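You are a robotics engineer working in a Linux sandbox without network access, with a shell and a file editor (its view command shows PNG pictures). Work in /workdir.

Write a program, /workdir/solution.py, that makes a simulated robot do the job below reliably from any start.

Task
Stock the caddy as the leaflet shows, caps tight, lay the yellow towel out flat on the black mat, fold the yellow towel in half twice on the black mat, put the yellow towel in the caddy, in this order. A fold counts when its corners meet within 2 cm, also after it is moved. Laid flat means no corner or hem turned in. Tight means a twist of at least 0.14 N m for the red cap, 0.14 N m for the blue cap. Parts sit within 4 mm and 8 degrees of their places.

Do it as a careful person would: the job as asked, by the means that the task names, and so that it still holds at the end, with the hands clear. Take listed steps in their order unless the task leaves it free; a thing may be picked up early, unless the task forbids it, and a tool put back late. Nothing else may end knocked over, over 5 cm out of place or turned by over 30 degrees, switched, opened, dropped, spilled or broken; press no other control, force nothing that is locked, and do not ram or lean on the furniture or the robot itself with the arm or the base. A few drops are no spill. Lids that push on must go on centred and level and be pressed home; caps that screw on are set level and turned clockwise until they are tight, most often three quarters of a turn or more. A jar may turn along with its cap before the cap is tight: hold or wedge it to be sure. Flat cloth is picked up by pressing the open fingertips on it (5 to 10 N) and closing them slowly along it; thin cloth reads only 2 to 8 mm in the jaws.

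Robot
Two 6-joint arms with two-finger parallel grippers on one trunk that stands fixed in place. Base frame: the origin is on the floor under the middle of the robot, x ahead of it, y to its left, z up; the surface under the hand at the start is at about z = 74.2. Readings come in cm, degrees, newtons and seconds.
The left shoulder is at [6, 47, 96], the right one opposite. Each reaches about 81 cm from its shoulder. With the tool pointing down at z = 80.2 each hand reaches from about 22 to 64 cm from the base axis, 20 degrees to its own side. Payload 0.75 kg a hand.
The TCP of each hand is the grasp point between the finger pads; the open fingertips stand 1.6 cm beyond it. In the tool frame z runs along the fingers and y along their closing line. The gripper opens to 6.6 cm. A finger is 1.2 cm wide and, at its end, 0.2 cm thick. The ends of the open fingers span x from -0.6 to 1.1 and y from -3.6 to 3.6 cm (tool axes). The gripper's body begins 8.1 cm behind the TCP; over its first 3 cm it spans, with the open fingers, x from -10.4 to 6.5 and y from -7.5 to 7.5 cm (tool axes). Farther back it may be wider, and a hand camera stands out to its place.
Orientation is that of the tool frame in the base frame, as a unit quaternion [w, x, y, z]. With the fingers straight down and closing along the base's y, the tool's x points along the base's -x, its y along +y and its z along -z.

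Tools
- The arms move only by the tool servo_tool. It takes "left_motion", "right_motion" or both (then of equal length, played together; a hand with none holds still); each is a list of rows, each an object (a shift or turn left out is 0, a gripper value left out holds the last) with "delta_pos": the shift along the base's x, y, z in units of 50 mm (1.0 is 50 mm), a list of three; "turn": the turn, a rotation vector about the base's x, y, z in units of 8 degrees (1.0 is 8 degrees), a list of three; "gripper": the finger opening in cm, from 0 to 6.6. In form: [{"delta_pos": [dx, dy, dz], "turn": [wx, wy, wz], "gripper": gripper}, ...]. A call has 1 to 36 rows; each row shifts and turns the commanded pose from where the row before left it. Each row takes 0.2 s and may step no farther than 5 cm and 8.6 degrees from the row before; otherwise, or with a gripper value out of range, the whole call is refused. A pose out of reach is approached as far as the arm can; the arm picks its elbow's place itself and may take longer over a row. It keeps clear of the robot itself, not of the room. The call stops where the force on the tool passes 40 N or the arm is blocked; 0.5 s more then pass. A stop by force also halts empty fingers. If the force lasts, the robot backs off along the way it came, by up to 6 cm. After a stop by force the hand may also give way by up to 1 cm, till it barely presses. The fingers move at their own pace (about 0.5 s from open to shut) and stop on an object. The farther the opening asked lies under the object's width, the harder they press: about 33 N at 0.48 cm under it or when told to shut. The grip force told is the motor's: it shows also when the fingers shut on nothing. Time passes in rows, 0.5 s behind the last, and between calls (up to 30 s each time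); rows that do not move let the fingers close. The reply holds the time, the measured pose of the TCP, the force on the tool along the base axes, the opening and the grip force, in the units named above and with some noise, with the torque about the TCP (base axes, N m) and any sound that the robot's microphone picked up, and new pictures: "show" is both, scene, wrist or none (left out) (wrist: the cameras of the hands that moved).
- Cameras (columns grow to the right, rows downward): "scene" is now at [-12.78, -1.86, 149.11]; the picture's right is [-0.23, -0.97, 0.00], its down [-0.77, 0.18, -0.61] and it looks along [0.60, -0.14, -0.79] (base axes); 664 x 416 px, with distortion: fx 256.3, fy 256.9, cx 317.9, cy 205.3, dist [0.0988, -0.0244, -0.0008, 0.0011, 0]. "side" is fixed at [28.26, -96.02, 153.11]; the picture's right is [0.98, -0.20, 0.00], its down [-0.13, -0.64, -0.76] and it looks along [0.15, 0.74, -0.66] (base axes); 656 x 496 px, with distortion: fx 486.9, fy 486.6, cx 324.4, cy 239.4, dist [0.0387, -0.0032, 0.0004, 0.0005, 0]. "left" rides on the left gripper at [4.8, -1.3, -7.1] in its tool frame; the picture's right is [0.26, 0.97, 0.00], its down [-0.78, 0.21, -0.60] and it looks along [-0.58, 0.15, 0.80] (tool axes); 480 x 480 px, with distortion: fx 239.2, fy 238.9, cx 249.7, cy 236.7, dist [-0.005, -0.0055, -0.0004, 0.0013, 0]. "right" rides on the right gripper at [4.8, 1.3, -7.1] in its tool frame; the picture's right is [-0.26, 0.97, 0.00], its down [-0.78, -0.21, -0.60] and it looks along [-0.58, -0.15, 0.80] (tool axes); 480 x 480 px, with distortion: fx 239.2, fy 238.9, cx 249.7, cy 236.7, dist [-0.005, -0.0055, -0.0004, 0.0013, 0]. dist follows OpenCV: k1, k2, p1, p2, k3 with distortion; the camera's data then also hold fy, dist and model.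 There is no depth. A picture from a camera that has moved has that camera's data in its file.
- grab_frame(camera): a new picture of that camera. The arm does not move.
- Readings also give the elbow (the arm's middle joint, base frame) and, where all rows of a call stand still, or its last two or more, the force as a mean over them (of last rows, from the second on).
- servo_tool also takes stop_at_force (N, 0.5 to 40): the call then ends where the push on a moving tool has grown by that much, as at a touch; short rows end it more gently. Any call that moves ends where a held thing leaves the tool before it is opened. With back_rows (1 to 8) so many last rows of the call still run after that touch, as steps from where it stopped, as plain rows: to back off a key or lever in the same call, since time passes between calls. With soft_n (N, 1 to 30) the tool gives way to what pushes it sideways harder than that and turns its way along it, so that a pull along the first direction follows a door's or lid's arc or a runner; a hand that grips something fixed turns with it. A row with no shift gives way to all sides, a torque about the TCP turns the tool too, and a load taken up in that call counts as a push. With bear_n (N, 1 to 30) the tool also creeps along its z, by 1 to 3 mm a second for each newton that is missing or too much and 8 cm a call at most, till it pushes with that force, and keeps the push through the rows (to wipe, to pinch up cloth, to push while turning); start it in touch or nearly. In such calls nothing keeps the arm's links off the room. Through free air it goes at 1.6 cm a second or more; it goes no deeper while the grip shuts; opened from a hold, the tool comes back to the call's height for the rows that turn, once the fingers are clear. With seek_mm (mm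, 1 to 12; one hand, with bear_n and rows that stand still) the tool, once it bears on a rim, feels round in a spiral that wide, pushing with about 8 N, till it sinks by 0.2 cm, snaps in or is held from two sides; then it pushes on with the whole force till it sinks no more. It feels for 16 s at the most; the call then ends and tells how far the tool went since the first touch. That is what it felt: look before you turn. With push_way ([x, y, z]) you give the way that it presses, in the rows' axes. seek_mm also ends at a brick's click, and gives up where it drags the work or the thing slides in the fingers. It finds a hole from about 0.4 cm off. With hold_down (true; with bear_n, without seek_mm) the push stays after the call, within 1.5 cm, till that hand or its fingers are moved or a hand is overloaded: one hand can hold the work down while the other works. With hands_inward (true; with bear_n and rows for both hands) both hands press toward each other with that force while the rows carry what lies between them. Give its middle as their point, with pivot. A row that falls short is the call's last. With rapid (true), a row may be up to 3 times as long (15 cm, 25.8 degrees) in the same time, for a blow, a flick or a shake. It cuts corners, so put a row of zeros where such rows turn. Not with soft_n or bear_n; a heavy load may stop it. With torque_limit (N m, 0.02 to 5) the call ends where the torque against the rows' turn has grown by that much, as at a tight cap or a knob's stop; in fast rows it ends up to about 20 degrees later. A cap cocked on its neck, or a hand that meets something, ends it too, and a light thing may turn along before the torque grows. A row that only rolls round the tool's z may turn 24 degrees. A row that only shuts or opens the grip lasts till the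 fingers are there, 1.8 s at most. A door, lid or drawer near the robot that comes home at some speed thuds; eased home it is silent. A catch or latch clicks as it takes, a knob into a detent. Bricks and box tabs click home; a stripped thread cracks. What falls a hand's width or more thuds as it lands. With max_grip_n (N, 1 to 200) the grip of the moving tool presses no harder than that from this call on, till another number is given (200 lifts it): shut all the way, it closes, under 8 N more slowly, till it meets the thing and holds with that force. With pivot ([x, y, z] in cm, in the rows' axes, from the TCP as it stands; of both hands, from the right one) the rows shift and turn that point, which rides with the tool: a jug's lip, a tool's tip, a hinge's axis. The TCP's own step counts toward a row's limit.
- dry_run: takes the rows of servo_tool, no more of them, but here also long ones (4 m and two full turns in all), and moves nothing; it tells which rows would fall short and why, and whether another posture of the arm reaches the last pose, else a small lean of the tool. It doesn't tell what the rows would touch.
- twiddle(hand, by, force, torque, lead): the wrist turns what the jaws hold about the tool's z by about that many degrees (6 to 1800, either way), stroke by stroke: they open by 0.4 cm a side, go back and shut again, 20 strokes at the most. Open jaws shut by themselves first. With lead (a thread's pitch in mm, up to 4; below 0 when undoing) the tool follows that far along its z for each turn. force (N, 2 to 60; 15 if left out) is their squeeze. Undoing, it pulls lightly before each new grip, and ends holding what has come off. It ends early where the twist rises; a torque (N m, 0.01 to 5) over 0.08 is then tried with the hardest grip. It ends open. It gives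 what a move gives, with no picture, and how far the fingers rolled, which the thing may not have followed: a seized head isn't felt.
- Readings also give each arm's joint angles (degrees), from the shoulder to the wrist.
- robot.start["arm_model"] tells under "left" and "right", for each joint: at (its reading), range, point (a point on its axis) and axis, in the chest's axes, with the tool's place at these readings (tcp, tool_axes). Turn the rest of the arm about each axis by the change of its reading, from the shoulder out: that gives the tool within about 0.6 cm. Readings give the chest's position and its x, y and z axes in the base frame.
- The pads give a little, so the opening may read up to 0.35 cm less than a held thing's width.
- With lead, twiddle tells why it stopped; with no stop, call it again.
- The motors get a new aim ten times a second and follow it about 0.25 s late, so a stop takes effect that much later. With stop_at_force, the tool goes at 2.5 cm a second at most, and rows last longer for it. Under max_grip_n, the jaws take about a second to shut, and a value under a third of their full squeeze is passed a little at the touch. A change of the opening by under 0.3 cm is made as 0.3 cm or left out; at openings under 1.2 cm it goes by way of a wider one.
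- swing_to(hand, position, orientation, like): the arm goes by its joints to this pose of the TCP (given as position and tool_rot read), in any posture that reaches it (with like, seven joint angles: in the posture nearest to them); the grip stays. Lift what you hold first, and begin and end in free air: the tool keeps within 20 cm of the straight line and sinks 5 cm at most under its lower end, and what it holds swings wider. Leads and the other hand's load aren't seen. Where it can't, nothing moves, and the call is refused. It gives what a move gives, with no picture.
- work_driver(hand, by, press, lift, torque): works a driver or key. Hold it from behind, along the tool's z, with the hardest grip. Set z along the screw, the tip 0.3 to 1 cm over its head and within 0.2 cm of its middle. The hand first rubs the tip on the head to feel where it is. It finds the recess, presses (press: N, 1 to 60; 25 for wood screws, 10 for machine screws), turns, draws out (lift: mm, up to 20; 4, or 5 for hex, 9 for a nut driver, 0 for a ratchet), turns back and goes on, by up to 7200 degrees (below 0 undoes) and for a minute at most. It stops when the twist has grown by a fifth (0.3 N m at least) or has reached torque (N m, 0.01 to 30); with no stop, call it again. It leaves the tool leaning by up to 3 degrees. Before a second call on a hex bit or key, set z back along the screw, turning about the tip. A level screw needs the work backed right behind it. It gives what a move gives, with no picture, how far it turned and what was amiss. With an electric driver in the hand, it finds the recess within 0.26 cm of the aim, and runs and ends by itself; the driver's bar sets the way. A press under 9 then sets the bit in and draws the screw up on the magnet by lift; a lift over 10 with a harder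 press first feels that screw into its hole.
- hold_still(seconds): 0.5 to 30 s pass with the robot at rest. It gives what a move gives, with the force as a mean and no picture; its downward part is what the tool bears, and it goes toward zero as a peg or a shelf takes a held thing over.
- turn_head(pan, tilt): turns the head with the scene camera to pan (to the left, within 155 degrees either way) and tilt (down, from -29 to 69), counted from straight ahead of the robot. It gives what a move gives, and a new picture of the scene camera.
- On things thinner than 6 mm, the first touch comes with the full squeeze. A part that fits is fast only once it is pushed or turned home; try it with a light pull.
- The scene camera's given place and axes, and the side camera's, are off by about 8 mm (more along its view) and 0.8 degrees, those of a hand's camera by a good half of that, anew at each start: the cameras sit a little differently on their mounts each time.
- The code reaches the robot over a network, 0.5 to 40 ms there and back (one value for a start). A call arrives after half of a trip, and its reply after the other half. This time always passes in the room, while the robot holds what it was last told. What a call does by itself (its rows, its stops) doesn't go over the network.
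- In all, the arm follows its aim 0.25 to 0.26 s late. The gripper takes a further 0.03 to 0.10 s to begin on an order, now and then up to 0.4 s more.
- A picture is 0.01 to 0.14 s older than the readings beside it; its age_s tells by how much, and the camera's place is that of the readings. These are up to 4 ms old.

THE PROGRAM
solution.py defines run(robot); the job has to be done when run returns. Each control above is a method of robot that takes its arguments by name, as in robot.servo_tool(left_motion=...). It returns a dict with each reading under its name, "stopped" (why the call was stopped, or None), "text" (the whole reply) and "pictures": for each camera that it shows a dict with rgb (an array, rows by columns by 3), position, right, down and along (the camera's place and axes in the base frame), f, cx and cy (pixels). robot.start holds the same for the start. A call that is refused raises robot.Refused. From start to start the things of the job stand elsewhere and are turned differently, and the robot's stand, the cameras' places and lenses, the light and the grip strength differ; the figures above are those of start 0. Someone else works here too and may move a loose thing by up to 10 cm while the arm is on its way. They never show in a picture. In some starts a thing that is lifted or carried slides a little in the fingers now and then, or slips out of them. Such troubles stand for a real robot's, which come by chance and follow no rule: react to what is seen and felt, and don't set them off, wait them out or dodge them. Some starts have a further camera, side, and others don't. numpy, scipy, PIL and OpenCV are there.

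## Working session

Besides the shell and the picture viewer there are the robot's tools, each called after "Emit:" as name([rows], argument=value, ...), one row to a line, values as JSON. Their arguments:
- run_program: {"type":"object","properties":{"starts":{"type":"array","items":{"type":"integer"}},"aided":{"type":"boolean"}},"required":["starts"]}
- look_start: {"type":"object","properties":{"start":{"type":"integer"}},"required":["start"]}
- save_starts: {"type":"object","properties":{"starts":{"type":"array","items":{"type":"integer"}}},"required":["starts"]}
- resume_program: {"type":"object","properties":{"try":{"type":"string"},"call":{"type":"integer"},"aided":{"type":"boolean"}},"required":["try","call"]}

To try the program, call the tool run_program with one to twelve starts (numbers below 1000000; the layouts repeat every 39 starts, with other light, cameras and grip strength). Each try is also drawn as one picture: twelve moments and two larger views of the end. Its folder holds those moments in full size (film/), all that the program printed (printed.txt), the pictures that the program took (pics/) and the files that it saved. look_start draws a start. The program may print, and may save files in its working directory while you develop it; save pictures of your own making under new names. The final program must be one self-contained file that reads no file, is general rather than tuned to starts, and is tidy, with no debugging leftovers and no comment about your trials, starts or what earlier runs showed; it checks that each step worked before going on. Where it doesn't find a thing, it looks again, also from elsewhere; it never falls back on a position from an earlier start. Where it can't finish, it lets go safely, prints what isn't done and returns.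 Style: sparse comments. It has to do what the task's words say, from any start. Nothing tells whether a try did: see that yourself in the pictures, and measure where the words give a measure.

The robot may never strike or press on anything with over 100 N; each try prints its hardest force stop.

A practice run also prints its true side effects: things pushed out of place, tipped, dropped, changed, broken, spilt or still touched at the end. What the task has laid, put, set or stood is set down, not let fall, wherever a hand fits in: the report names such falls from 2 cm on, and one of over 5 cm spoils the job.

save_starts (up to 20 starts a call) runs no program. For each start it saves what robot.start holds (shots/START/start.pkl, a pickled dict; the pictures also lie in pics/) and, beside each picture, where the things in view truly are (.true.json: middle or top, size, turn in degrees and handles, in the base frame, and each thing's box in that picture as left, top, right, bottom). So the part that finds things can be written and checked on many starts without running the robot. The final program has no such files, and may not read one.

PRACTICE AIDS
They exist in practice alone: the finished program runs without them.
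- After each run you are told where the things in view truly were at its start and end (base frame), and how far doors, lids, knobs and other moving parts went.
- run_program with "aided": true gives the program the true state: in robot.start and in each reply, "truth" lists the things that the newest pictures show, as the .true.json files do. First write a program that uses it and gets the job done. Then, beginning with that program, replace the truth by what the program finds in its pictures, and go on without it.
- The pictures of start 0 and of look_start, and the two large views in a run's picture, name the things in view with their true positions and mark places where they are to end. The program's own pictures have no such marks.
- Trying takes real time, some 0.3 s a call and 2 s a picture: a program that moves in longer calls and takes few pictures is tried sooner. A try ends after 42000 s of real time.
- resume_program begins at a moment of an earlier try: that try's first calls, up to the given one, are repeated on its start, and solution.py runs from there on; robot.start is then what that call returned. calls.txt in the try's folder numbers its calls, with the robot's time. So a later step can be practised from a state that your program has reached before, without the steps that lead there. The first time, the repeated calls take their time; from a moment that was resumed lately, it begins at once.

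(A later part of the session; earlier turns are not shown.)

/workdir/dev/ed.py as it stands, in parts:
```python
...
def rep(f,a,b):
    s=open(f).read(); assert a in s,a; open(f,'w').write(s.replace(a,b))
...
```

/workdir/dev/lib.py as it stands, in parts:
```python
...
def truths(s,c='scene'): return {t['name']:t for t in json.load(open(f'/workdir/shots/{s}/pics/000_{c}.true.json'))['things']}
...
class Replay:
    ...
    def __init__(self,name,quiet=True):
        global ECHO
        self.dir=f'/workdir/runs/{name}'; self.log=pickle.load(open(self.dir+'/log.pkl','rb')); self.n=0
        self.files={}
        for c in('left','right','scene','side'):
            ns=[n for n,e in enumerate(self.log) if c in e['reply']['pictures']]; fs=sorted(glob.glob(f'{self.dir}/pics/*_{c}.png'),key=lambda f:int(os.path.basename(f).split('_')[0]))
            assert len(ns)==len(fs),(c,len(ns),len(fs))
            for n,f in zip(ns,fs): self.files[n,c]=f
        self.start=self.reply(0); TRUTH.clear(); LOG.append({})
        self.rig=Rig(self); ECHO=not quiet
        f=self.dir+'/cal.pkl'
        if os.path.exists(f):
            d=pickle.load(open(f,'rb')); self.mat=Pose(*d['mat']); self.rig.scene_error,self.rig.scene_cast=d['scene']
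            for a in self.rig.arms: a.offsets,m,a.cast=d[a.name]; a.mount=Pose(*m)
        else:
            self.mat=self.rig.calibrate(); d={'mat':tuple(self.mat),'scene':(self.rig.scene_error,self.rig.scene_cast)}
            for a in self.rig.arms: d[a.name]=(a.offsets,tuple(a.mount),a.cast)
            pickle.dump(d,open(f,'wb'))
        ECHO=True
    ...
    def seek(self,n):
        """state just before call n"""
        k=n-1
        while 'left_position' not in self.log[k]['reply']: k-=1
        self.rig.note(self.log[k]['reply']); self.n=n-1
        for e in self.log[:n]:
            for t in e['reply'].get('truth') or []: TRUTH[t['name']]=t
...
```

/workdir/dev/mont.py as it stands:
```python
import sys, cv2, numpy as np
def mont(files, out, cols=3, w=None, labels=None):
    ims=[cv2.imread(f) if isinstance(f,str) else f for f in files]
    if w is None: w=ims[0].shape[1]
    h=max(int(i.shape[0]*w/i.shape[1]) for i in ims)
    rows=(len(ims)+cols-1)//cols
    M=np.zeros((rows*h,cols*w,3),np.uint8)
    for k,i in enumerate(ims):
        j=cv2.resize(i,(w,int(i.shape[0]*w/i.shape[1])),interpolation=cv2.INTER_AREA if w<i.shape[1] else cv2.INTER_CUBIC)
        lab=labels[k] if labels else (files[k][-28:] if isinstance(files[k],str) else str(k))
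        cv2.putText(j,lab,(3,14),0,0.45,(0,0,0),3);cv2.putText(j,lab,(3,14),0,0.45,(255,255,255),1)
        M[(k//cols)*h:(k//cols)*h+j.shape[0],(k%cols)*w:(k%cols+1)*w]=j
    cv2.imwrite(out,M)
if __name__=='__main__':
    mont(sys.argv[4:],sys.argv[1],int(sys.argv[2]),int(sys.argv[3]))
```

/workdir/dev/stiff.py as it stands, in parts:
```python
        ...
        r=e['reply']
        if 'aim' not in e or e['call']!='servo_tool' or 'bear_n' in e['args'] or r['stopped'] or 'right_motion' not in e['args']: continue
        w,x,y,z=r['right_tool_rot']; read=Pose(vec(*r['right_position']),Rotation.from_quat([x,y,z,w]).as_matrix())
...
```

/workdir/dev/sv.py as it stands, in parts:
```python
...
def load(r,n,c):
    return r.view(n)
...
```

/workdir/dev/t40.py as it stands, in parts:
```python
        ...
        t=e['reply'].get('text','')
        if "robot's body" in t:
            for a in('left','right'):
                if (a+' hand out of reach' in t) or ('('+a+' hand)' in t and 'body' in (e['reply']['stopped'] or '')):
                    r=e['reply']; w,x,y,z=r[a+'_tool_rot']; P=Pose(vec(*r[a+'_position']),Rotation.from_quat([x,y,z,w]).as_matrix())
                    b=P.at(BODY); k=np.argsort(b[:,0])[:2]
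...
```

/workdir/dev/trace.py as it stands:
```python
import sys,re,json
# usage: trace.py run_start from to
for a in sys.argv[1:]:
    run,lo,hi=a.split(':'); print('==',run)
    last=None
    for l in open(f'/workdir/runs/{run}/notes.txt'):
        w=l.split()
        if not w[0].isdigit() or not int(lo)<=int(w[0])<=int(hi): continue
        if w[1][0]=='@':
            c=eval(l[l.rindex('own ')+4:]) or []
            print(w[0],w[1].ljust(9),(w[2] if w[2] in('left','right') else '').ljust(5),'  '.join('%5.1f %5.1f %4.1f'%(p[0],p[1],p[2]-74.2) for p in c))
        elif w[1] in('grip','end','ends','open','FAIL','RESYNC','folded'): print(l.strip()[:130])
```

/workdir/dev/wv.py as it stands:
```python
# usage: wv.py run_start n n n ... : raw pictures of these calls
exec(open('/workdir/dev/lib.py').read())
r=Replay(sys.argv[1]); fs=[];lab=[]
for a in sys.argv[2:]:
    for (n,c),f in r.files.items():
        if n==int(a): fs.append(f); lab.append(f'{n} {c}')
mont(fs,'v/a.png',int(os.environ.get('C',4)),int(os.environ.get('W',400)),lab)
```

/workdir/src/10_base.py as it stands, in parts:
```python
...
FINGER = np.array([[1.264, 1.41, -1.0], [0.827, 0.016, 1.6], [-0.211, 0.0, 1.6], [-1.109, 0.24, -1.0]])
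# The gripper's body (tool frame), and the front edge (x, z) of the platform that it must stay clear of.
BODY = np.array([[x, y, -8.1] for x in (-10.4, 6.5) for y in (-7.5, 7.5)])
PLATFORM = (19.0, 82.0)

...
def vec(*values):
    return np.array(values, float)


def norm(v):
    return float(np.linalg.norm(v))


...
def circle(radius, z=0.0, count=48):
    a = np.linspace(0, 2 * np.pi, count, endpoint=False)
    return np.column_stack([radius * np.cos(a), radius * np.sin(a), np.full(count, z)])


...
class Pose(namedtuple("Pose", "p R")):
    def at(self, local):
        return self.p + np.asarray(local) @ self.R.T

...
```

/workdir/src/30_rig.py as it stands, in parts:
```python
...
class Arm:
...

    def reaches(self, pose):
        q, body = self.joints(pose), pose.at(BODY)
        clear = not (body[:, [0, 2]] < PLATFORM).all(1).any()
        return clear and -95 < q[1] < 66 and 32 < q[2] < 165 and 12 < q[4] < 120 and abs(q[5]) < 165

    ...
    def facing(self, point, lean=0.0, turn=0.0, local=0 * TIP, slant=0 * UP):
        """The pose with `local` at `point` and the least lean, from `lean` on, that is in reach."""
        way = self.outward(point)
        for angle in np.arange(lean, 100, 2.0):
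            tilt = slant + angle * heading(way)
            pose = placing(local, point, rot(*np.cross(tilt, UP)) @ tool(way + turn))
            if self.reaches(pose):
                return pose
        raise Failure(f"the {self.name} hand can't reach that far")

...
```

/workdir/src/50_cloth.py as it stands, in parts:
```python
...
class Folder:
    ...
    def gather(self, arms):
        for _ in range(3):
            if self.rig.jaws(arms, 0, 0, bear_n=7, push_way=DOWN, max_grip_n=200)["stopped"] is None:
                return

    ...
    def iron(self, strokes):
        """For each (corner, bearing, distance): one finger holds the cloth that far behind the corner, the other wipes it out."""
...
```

```bash
cd /workdir && sed -i "s/'grip','end'/'find','grip','end'/" dev/trace.py && python3 dev/trace.py 036_start4:441:466 036_start14:337:359 036_start18:439:464 036_start20:342:367 | grep -v -E "@(down|freed) +left|@shut +left" | cut -c1-120; python3 dev/fz.py 036_start4:452,453 036_start14:348,349 036_start18:450,451 036_start20:353,354
```

```text
== 036_start4
441 @shut     right  27.9 -27.4  0.2   57.8 -25.9  0.4   57.9   5.4  0.1   27.1   3.9  1.4
442 grip [2.40 -1.16 0.00] 0.18 8.90
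442 grip [2.40 1.26 0.00] 0.15 29.60
445 @hang            59.7 -24.1 33.6   58.7 -24.5  2.6   27.8 -23.1  1.1   27.4 -22.7 33.0
448 @drawn           59.3   2.7 11.5   58.5 -19.0  0.8   27.6 -20.8  0.1   27.4   3.9 12.7
451 @over            59.4 -10.7  5.4   58.5 -19.0  0.8   27.6 -20.8  0.1   27.5  -9.8  6.7
452 find tip [27.90 -20.03 74.40] [0.00 -3.40 0.00] -8.94 117.12
453 find tip [59.80 -19.37 74.40] [-0.30 -2.00 0.00] 7.87 118.89
453 ends [28.89 -18.51 74.40] [58.67 -17.90 74.40]
460 @down     right  59.5 -17.5  0.9   58.6 -18.9  0.6   27.6 -20.8  0.1   27.2 -18.1  1.6
461 open [0.02 -0.30 0.30] [-0.12 0.06 -0.42]
464 @freed    right  59.4 -19.1  1.1   58.3 -19.0  0.9   27.6 -20.8  0.1   27.2 -19.3  0.8
466 @survey          59.4 -19.1  1.1   58.3 -19.0  0.9   27.6 -20.8  0.1   27.2 -19.3  0.8
466 folded 564.06 0.62 [16.27 31.77 15.28 33.50] 0.75 [28.25 -20.75] [60.00 -19.75] [61.00 -4.50] [27.50 -4.50]
== 036_start14
337 @shut     right  58.2   2.4  0.1   57.7 -30.1  0.9   26.7 -29.0  1.0   27.5   1.7  1.3
338 grip [2.60 -1.40 0.00] 0.20 6.00
338 grip [2.27 0.97 0.00] 0.20 3.70
341 @hang            29.0 -23.8  0.9   61.2 -23.7  2.5   59.4 -24.7 34.5   28.4 -23.5 32.4
344 @drawn           28.9 -21.1  0.1   61.1 -19.8  0.2   59.3   2.0 12.3   28.5   3.0 12.5
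347 @over            28.9 -21.1  0.1   61.1 -19.8  0.2   59.2 -11.2  6.4   28.4 -10.2  6.0
348 find tip [28.83 -20.40 74.40] [0.60 -3.40 0.00] -9.37 118.61
349 find tip [60.98 -19.10 74.40] [1.20 -2.10 0.00] 11.80 107.39
349 ends [30.47 -18.63 74.40] [59.63 -17.78 74.40]
353 @down     right  28.9 -21.1  0.1   61.1 -20.0  0.1   60.6 -18.2  1.7   29.3 -18.3  1.5
354 open [0.03 -0.23 0.52] [0.13 0.05 -0.10]
357 @freed    right  28.9 -21.1  0.1   61.1 -20.0  0.2   60.5 -19.3  1.1   29.1 -19.8  0.3
359 @survey          28.9 -21.1  0.1   61.1 -20.0  0.2   60.5 -19.3  1.1   29.1 -19.8  0.3
359 folded 557.88 1.55 [15.78 32.30 14.75 33.51] 0.98 [29.00 -20.75] [61.25 -19.00] [61.50 -4.25] [28.00 -5.00]
== 036_start18
439 @shut     right  27.5 -29.0  0.9   57.2 -28.8  0.6   58.0   2.5  0.9   27.6   1.8  1.3
440 grip [2.51 -1.20 0.00] 0.15 24.10
440 grip [2.51 1.25 0.00] 0.18 24.10
443 @hang            59.4 -24.0 34.3   59.3 -23.5  3.0   28.9 -19.9  2.8   28.4 -22.7 33.4
446 @drawn           58.8   2.6 12.1   59.8 -19.3  0.1   28.4 -20.6  0.1   28.5   3.7 12.7
449 @over            59.2 -10.6  6.3   59.8 -19.2  0.1   28.4 -20.6  0.1   28.4  -9.7  6.6
450 find tip [28.52 -20.25 74.40] [0.50 -3.40 0.00] -6.53 117.12
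451 find tip [60.77 -19.65 74.40] [0.80 -2.50 0.00] 11.15 119.55
451 ends [29.83 -18.61 74.40] [59.33 -18.08 74.40]
458 @down     right  60.2 -17.9  2.1   59.7 -19.3  0.1   28.4 -20.6  0.1   28.5 -18.1  1.8
459 open [-0.07 -0.22 0.23] [0.14 -0.03 0.10]
462 @freed    right  60.3 -18.9  1.3   59.6 -19.3  0.1   28.4 -20.6  0.1   28.4 -19.3  1.3
464 @survey          60.3 -18.9  1.3   59.6 -19.3  0.1   28.4 -20.6  0.1   28.4 -19.3  1.3
464 folded 563.38 1.15 [15.85 32.05 15.00 33.76] 1.13 [29.00 -21.00] [61.00 -19.25] [61.00 -4.25] [27.25 -5.25]
== 036_start20
342 @shut     right  27.6  -3.2  1.6   27.0 -33.5  0.1   56.8 -36.3  0.1   55.1  -5.1  2.0
343 grip [2.29 -1.35 0.00] 0.44 21.70
343 grip [2.49 0.96 0.00] 0.18 22.10
346 @hang            28.1 -23.8 33.4   58.8 -25.6 32.8   60.0 -26.4  2.9   29.0 -23.8  5.1
349 @drawn           28.4   1.9 13.8   58.3   1.6 11.6   60.4 -18.4  0.1   28.5 -18.5  0.1
352 @over            28.1 -11.3  7.4   58.1 -12.2  5.4   60.4 -18.4  0.1   28.5 -18.5  0.1
353 find tip [29.07 -18.00 74.40] [1.20 0.60 0.00] 5.95 99.44
354 find tip [60.83 -18.40 74.40] [0.70 0.10 0.00] -0.09 104.02
354 ends [30.11 -16.57 74.40] [60.04 -16.83 74.40]
361 @down     right  28.8 -15.9  2.9   59.5 -16.9  0.8   60.4 -18.4  0.1   28.3 -18.6  0.1
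362 open [0.07 0.01 0.01] [0.05 -0.04 0.05]
365 @freed    right  28.8 -19.8  1.4   59.3 -18.1  0.3   60.4 -18.4  0.1   28.3 -18.6  0.1
367 @survey          28.8 -19.8  1.4   59.3 -18.1  0.3   60.4 -18.4  0.1   28.3 -18.6  0.1
367 folded 544.50 0.00 [14.50 32.75 14.51 33.50] 1.33 [29.00 -18.25] [61.75 -18.00] [62.25 -3.50] [28.75 -3.75]
```

View /workdir/v/a.png

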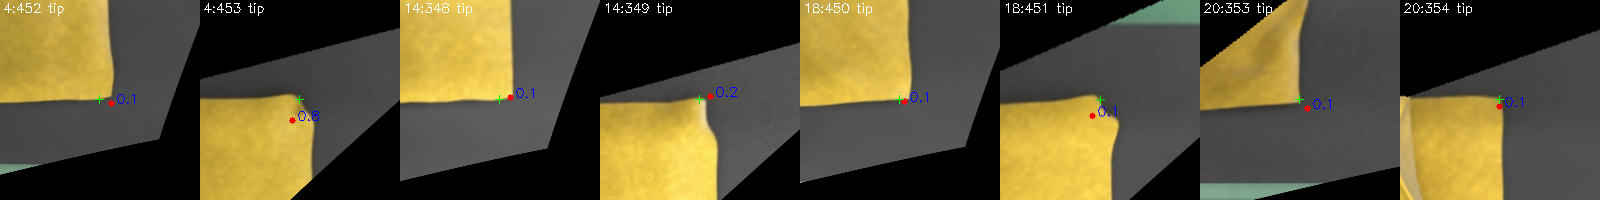

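```bash
cd /workdir && cat dev/ed.py && cp src/50_cloth.py dev/cloth_v9.py
python3 - <<'E'
exec(open('/workdir/dev/ed.py').read())
rep(B,'''# The gripper's body (tool frame), and the front edge (x, z) of the platform that it must stay clear of.''','''# The gripper's body (tool frame), and what it must stay clear of: the platform's edge (x, z), the pedestals (radius, z).''')
rep(B,'PLATFORM = (19.0, 82.0)','PLATFORM, PEDESTAL = (18.5, 85.0), (18.0, 102.0)')
import glob
R=[f for f in glob.glob('/workdir/src/*.py') if 'def reaches' in open(f).read()][0]
rep(R,'''        clear = not (body[:, [0, 2]] < PLATFORM).all(1).any()
''','''        radial = np.column_stack([np.linalg.norm((body - self.shoulder)[:, :2], axis=1), body[:, 2]])
        clear = not ((body[:, [0, 2]] < PLATFORM).all(1) | (radial < PEDESTAL).all(1)).any()
''')
rep(R,'''the least lean, from `lean` on, that is in reach."""''','''the lean nearest to `lean` that is in reach."""''')
rep(R,'''        for angle in np.arange(lean, 100, 2.0):''','''        for angle in lean + np.array(sorted(range(-16, 96, 2), key=abs)):''')
E
python3 - <<'E'
exec(open('/workdir/dev/lib.py').read())
xs=[]
for s in range(39):
    t=truths(s)
    for k,v in t.items():
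        if 'cap' in k or 'bottle' in k: xs.append((round(v['centre'][0],1),round(v['centre'][1],1),k,s))
print(sorted(xs)[:8])
E
```

```text
def sub(f,a,b,new):
    s=open(f).read(); i=s.index(a); j=s.index(b,i) if b else len(s); open(f,'w').write(s[:i]+new+s[j:])
def rep(f,a,b):
    s=open(f).read(); assert a in s,a; open(f,'w').write(s.replace(a,b))
B,V,G,P,C,M=['/workdir/src/'+n+'.py' for n in('10_base','20_vision','30_rig','40_parts','50_cloth','90_main')]
[(24.1, 29.5, 'red cap', 13), (24.9, 33.3, 'red cap', 19), (25.3, 23.1, 'blue cap', 1), (25.9, 15.7, 'red cap', 3), (26.0, 33.1, 'red cap', 21), (26.2, 40.3, 'blue sample bottle', 10), (26.6, 22.5, 'red cap', 0), (26.9, 14.1, 'red cap', 12)]
```

```bash
cd /workdir && cat > dev/t41.py <<'E'
exec(open('/workdir/dev/lib.py').read())
rows=[]
for d in sorted(glob.glob('runs/03[67]_start*')+glob.glob('runs/0[01][0-9]_start*')):
    if not os.path.exists(d+'/log.pkl'): continue
    try: L=pickle.load(open(d+'/log.pkl','rb'))
    except Exception: continue
    for n,e in enumerate(L):
        r=e.get('reply',{})
        if 'left_position' not in r or e['call']!='servo_tool': continue
        for a,s in(('left',1),('right',-1)):
            if a+'_motion' not in e['args']: continue
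            w,x,y,z=r[a+'_tool_rot']; P=Pose(vec(*r[a+'_position']),Rotation.from_quat([x,y,z,w]).as_matrix())
            b=P.at(BODY); bad="robot's body" in r['text']
            for c in b:
                if c[0]<20 and c[2]<100: rows.append((c[0],abs(c[1]),c[2],bad,d[5:],n,a))
import collections
A=np.array([r[:4] for r in rows],float)
im=np.full((700,1400,3),255,np.uint8)
for x,y,z,bad in A[np.argsort(A[:,3])]:
    col=(0,0,255) if bad else (160,120,0)
    cv2.circle(im,(int((x-5)*40),int(680-(z-80)*33)),3,col,-1)
    cv2.circle(im,(700+int((x-5)*40),int(680-y*11)),3,col,-1)
for x in range(6,21,2): cv2.putText(im,str(x),((x-5)*40,695),0,.4,0);cv2.putText(im,str(x),(700+(x-5)*40,695),0,.4,0)
for z in range(80,101,2): cv2.putText(im,str(z),(0,680-(z-80)*33),0,.4,0)
for y in range(0,61,5): cv2.putText(im,str(y),(680,680-y*11),0,.4,0)
cv2.imwrite('v/a.png',im)
ok=[r for r in rows if not r[3]]
print([(round(r[0],1),round(r[1],1),round(r[2],1),r[4],r[5],r[6]) for r in sorted(ok,key=lambda r:math.hypot(r[0]-6,r[1]-47))[:6]])
print([(round(r[0],1),round(r[1],1),round(r[2],1),r[4],r[5],r[6]) for r in sorted([r for r in ok if r[2]<85],key=lambda r:r[0])[:12]])
E
python3 dev/t41.py; python3 dev/wv.py 036_start19 0
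```

```text
Traceback (most recent call last):
  File "/workdir/dev/t41.py", line 8, in <module>
    r=e.get('reply',{})
      ^^^^^
AttributeError: 'tuple' object has no attribute 'get'
```

View /workdir/v/a.png

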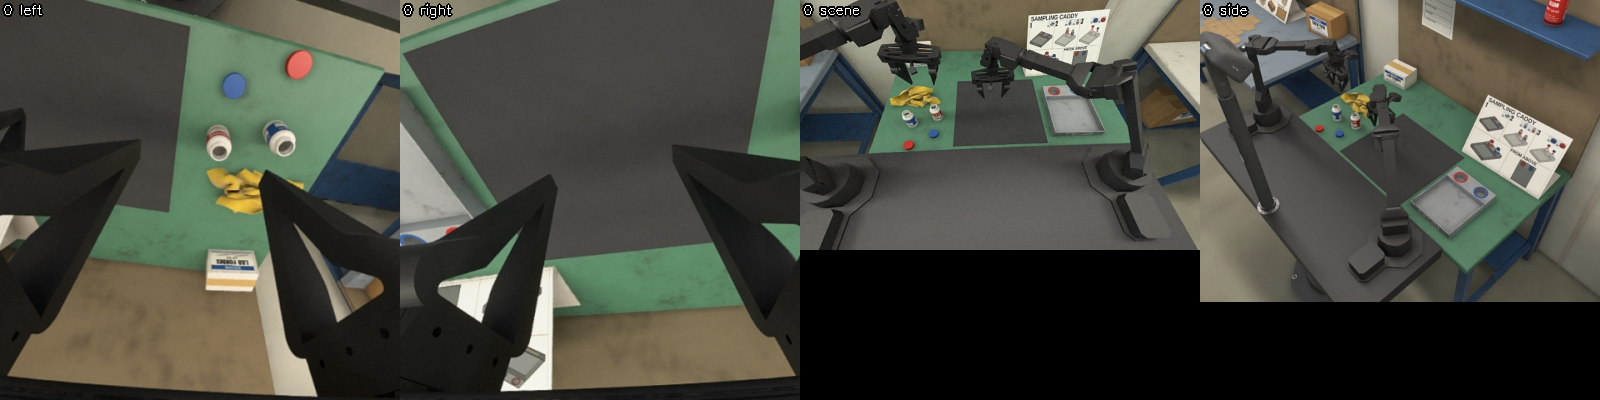

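```bash
cd /workdir && sed -i "s/        r=e.get('reply',{})/        if not isinstance(e,dict): break\n        r=e.get('reply',{})/" dev/t41.py && python3 dev/t41.py
```

```text
[(np.float64(18.4), np.float64(43.7), np.float64(88.1), '036_start20', 336, 'right'), (np.float64(18.5), np.float64(43.6), np.float64(86.3), '036_start20', 337, 'right'), (np.float64(18.6), np.float64(43.8), np.float64(85.1), '036_start20', 339, 'right'), (np.float64(18.6), np.float64(43.8), np.float64(85.5), '036_start20', 338, 'right'), (np.float64(18.5), np.float64(42.5), np.float64(92.3), '036_start20', 335, 'right'), (np.float64(18.6), np.float64(42.5), np.float64(92.4), '036_start20', 332, 'right')]
[(np.float64(13.3), np.float64(8.6), np.float64(84.7), '010_start5', 262, 'right'), (np.float64(14.0), np.float64(26.4), np.float64(84.7), '036_start12', 323, 'right'), (np.float64(14.0), np.float64(26.6), np.float64(83.7), '036_start12', 324, 'right'), (np.float64(14.1), np.float64(26.5), np.float64(83.4), '036_start12', 325, 'right'), (np.float64(14.7), np.float64(26.8), np.float64(83.4), '036_start12', 326, 'right'), (np.float64(15.6), np.float64(30.3), np.float64(83.9), '036_start19', 109, 'left'), (np.float64(15.8), np.float64(30.4), np.float64(84.1), '036_start19', 108, 'left'), (np.float64(15.8), np.float64(27.6), np.float64(84.7), '036_start15', 307, 'right'), (np.float64(15.8), np.float64(9.4), np.float64(84.4), '036_start19', 321, 'right'), (np.float64(15.9), np.float64(9.4), np.float64(83.6), '036_start19', 322, 'right'), (np.float64(15.9), np.float64(9.4), np.float64(83.0), '036_start19', 323, 'right'), (np.float64(15.9), np.float64(26.8), np.float64(84.6), '036_start12', 420, 'left')]
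```

View /workdir/v/a.png

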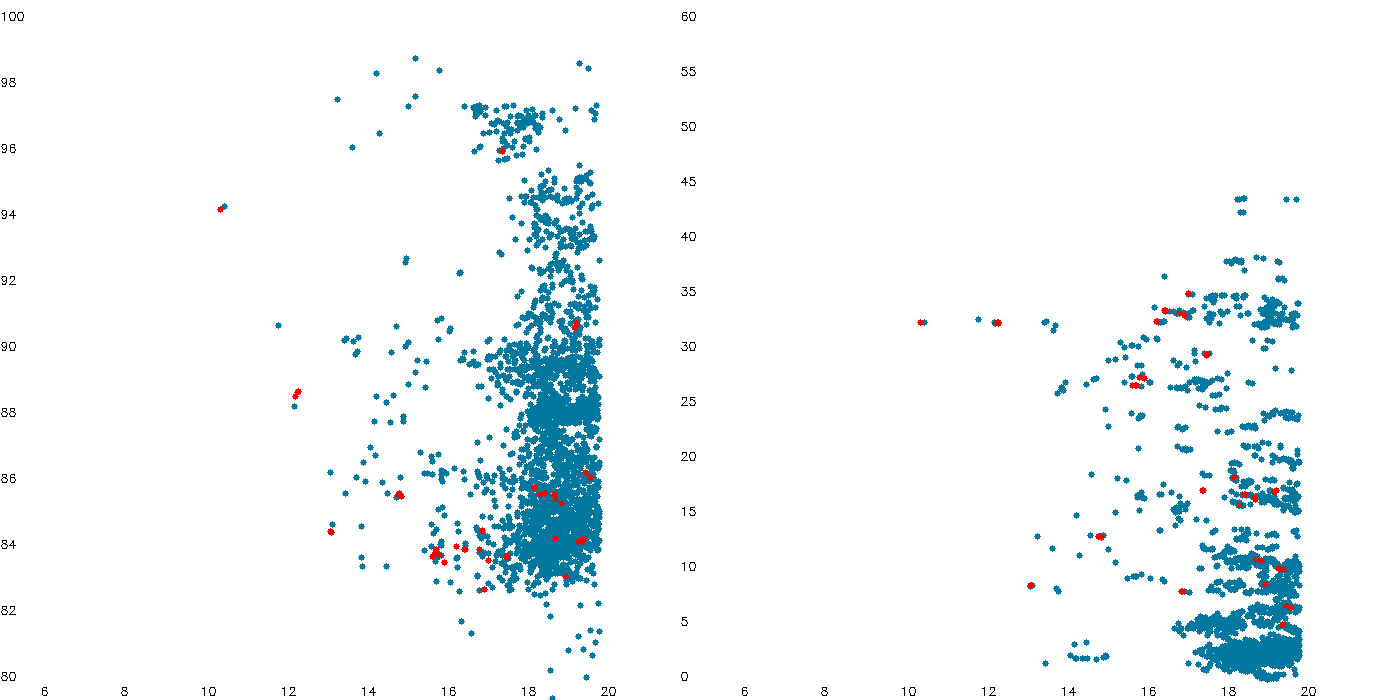

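```bash
cd /workdir && wc -l src/*.py dev/foot.py && cat src/10_base.py
```

```text
  131 src/10_base.py
  289 src/20_vision.py
  243 src/30_rig.py
  268 src/40_parts.py
  558 src/50_cloth.py
   30 src/90_main.py
   56 dev/foot.py
 1575 total
"""Stocks the caddy, then lays out, folds and stows the towel. Centimetres, degrees, newtons."""
import math
from collections import namedtuple
from contextlib import suppress

import cv2
import numpy as np
from scipy.ndimage import map_coordinates
from scipy.optimize import least_squares
from scipy.spatial.transform import Rotation

TABLE, MAT_TOP, CADDY_TOP, CADDY_FLOOR = 74.0, 74.2, 77.65, 74.4
MAT_SIZE = (42.0, 44.0)
RING_INNER, RING_OUTER, RING_SPACING, RINGS_TO_BAY = 2.514, 3.175, 11.58, 14.47
BOTTLE_RADIUS, NECK_RADIUS, MOUTH_RADIUS = 2.4, 1.7, 1.45
BOTTLE_HEIGHT, SHOULDER_HEIGHT, LABEL_HEIGHT = 8.6, 6.3, 5.85
CAP_RADIUS, CAP_HEIGHT = 2.1, 1.6
COLOURS = ("red", "blue")

UPPER_ARM, FOREARM, HAND, UPPER_ARM_BEND = 30.58, 30.0, 19.97, 11.25
FULL_REACH, WIDE_OPEN = 79.0, 6.6
JOINT_SLACK = np.array([0.15, 0.9, 0.6, 0.0, 0.3, 0.1])
UP = np.array([0.0, 0.0, 1.0])
DOWN = [0, 0, -1]
TIP = np.array([0.3, 0.0, 1.6])
# One finger's outline as its camera sees it: tool frame, y counted from the pad.
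FINGER = np.array([[1.264, 1.41, -1.0], [0.827, 0.016, 1.6], [-0.211, 0.0, 1.6], [-1.109, 0.24, -1.0]])
# The gripper's body (tool frame), and what it must stay clear of: the platform's edge (x, z), the pedestals (radius, z).
BODY = np.array([[x, y, -8.1] for x in (-10.4, 6.5) for y in (-7.5, 7.5)])
PLATFORM, PEDESTAL = (18.5, 85.0), (18.0, 102.0)


class Failure(Exception):
    """A step did not work."""


# ---------------------------------------------------------------- geometry

def vec(*values):
    return np.array(values, float)


def norm(v):
    return float(np.linalg.norm(v))


def unit(v):
    return np.asarray(v, float) / max(norm(v), 1e-9)


def at_height(point, z):
    return vec(point[0], point[1], z)


def span(a, b):
    return math.hypot(a[0] - b[0], a[1] - b[1])


def heading(angle):
    return vec(math.cos(math.radians(angle)), math.sin(math.radians(angle)), 0)


def bearing(v):
    return math.degrees(math.atan2(v[1], v[0]))


def wrap(angle, period=360.0):
    return (angle + period / 2) % period - period / 2


def rot(x, y, z):
    return Rotation.from_rotvec([x, y, z], degrees=True).as_matrix()


def rotvec(matrix):
    return Rotation.from_matrix(matrix).as_rotvec(degrees=True)


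def ramp(value, low, high):
    return np.clip((value - low) / (high - low), 0, 1)


def tool(yaw, lean=0.0):
    """Fingers down, their tips swung out by `lean` toward `yaw`; they close across that way."""
    return rot(0, 0, yaw) @ rot(0, -lean, 0) @ np.diag([-1.0, 1.0, -1.0])


def circle(radius, z=0.0, count=48):
    a = np.linspace(0, 2 * np.pi, count, endpoint=False)
    return np.column_stack([radius * np.cos(a), radius * np.sin(a), np.full(count, z)])


def line(a, b, count, margin=0.04):
    return np.asarray(a, float) + np.subtract(b, a) * np.linspace(margin, 1 - margin, count)[:, None]


class Pose(namedtuple("Pose", "p R")):
    def at(self, local):
        return self.p + np.asarray(local) @ self.R.T

    def local(self, point):
        return (np.asarray(point) - self.p) @ self.R

    def carry(self, other):
        return Pose(self.at(other.p), self.R @ other.R)

    def relative(self, other):
        return Pose(self.local(other.p), self.R.T @ other.R)

    def shifted(self, shift):
        return Pose(self.p + shift, self.R)

    def raised(self, rise):
        return self.shifted(rise * UP)

    def nudged(self, change):
        return Pose(self.p + change[:3], rot(*change[3:]) @ self.R)

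    def to(self, other):
        return np.r_[other.p - self.p, rotvec(other.R @ self.R.T)]


def placing(local, point, R):
    """The pose with axes R that brings its own point `local` to `point`."""
    return Pose(point - R @ local, R)


def upright(point, yaw=0.0):
    return Pose(np.asarray(point, float), rot(0, 0, yaw))
```

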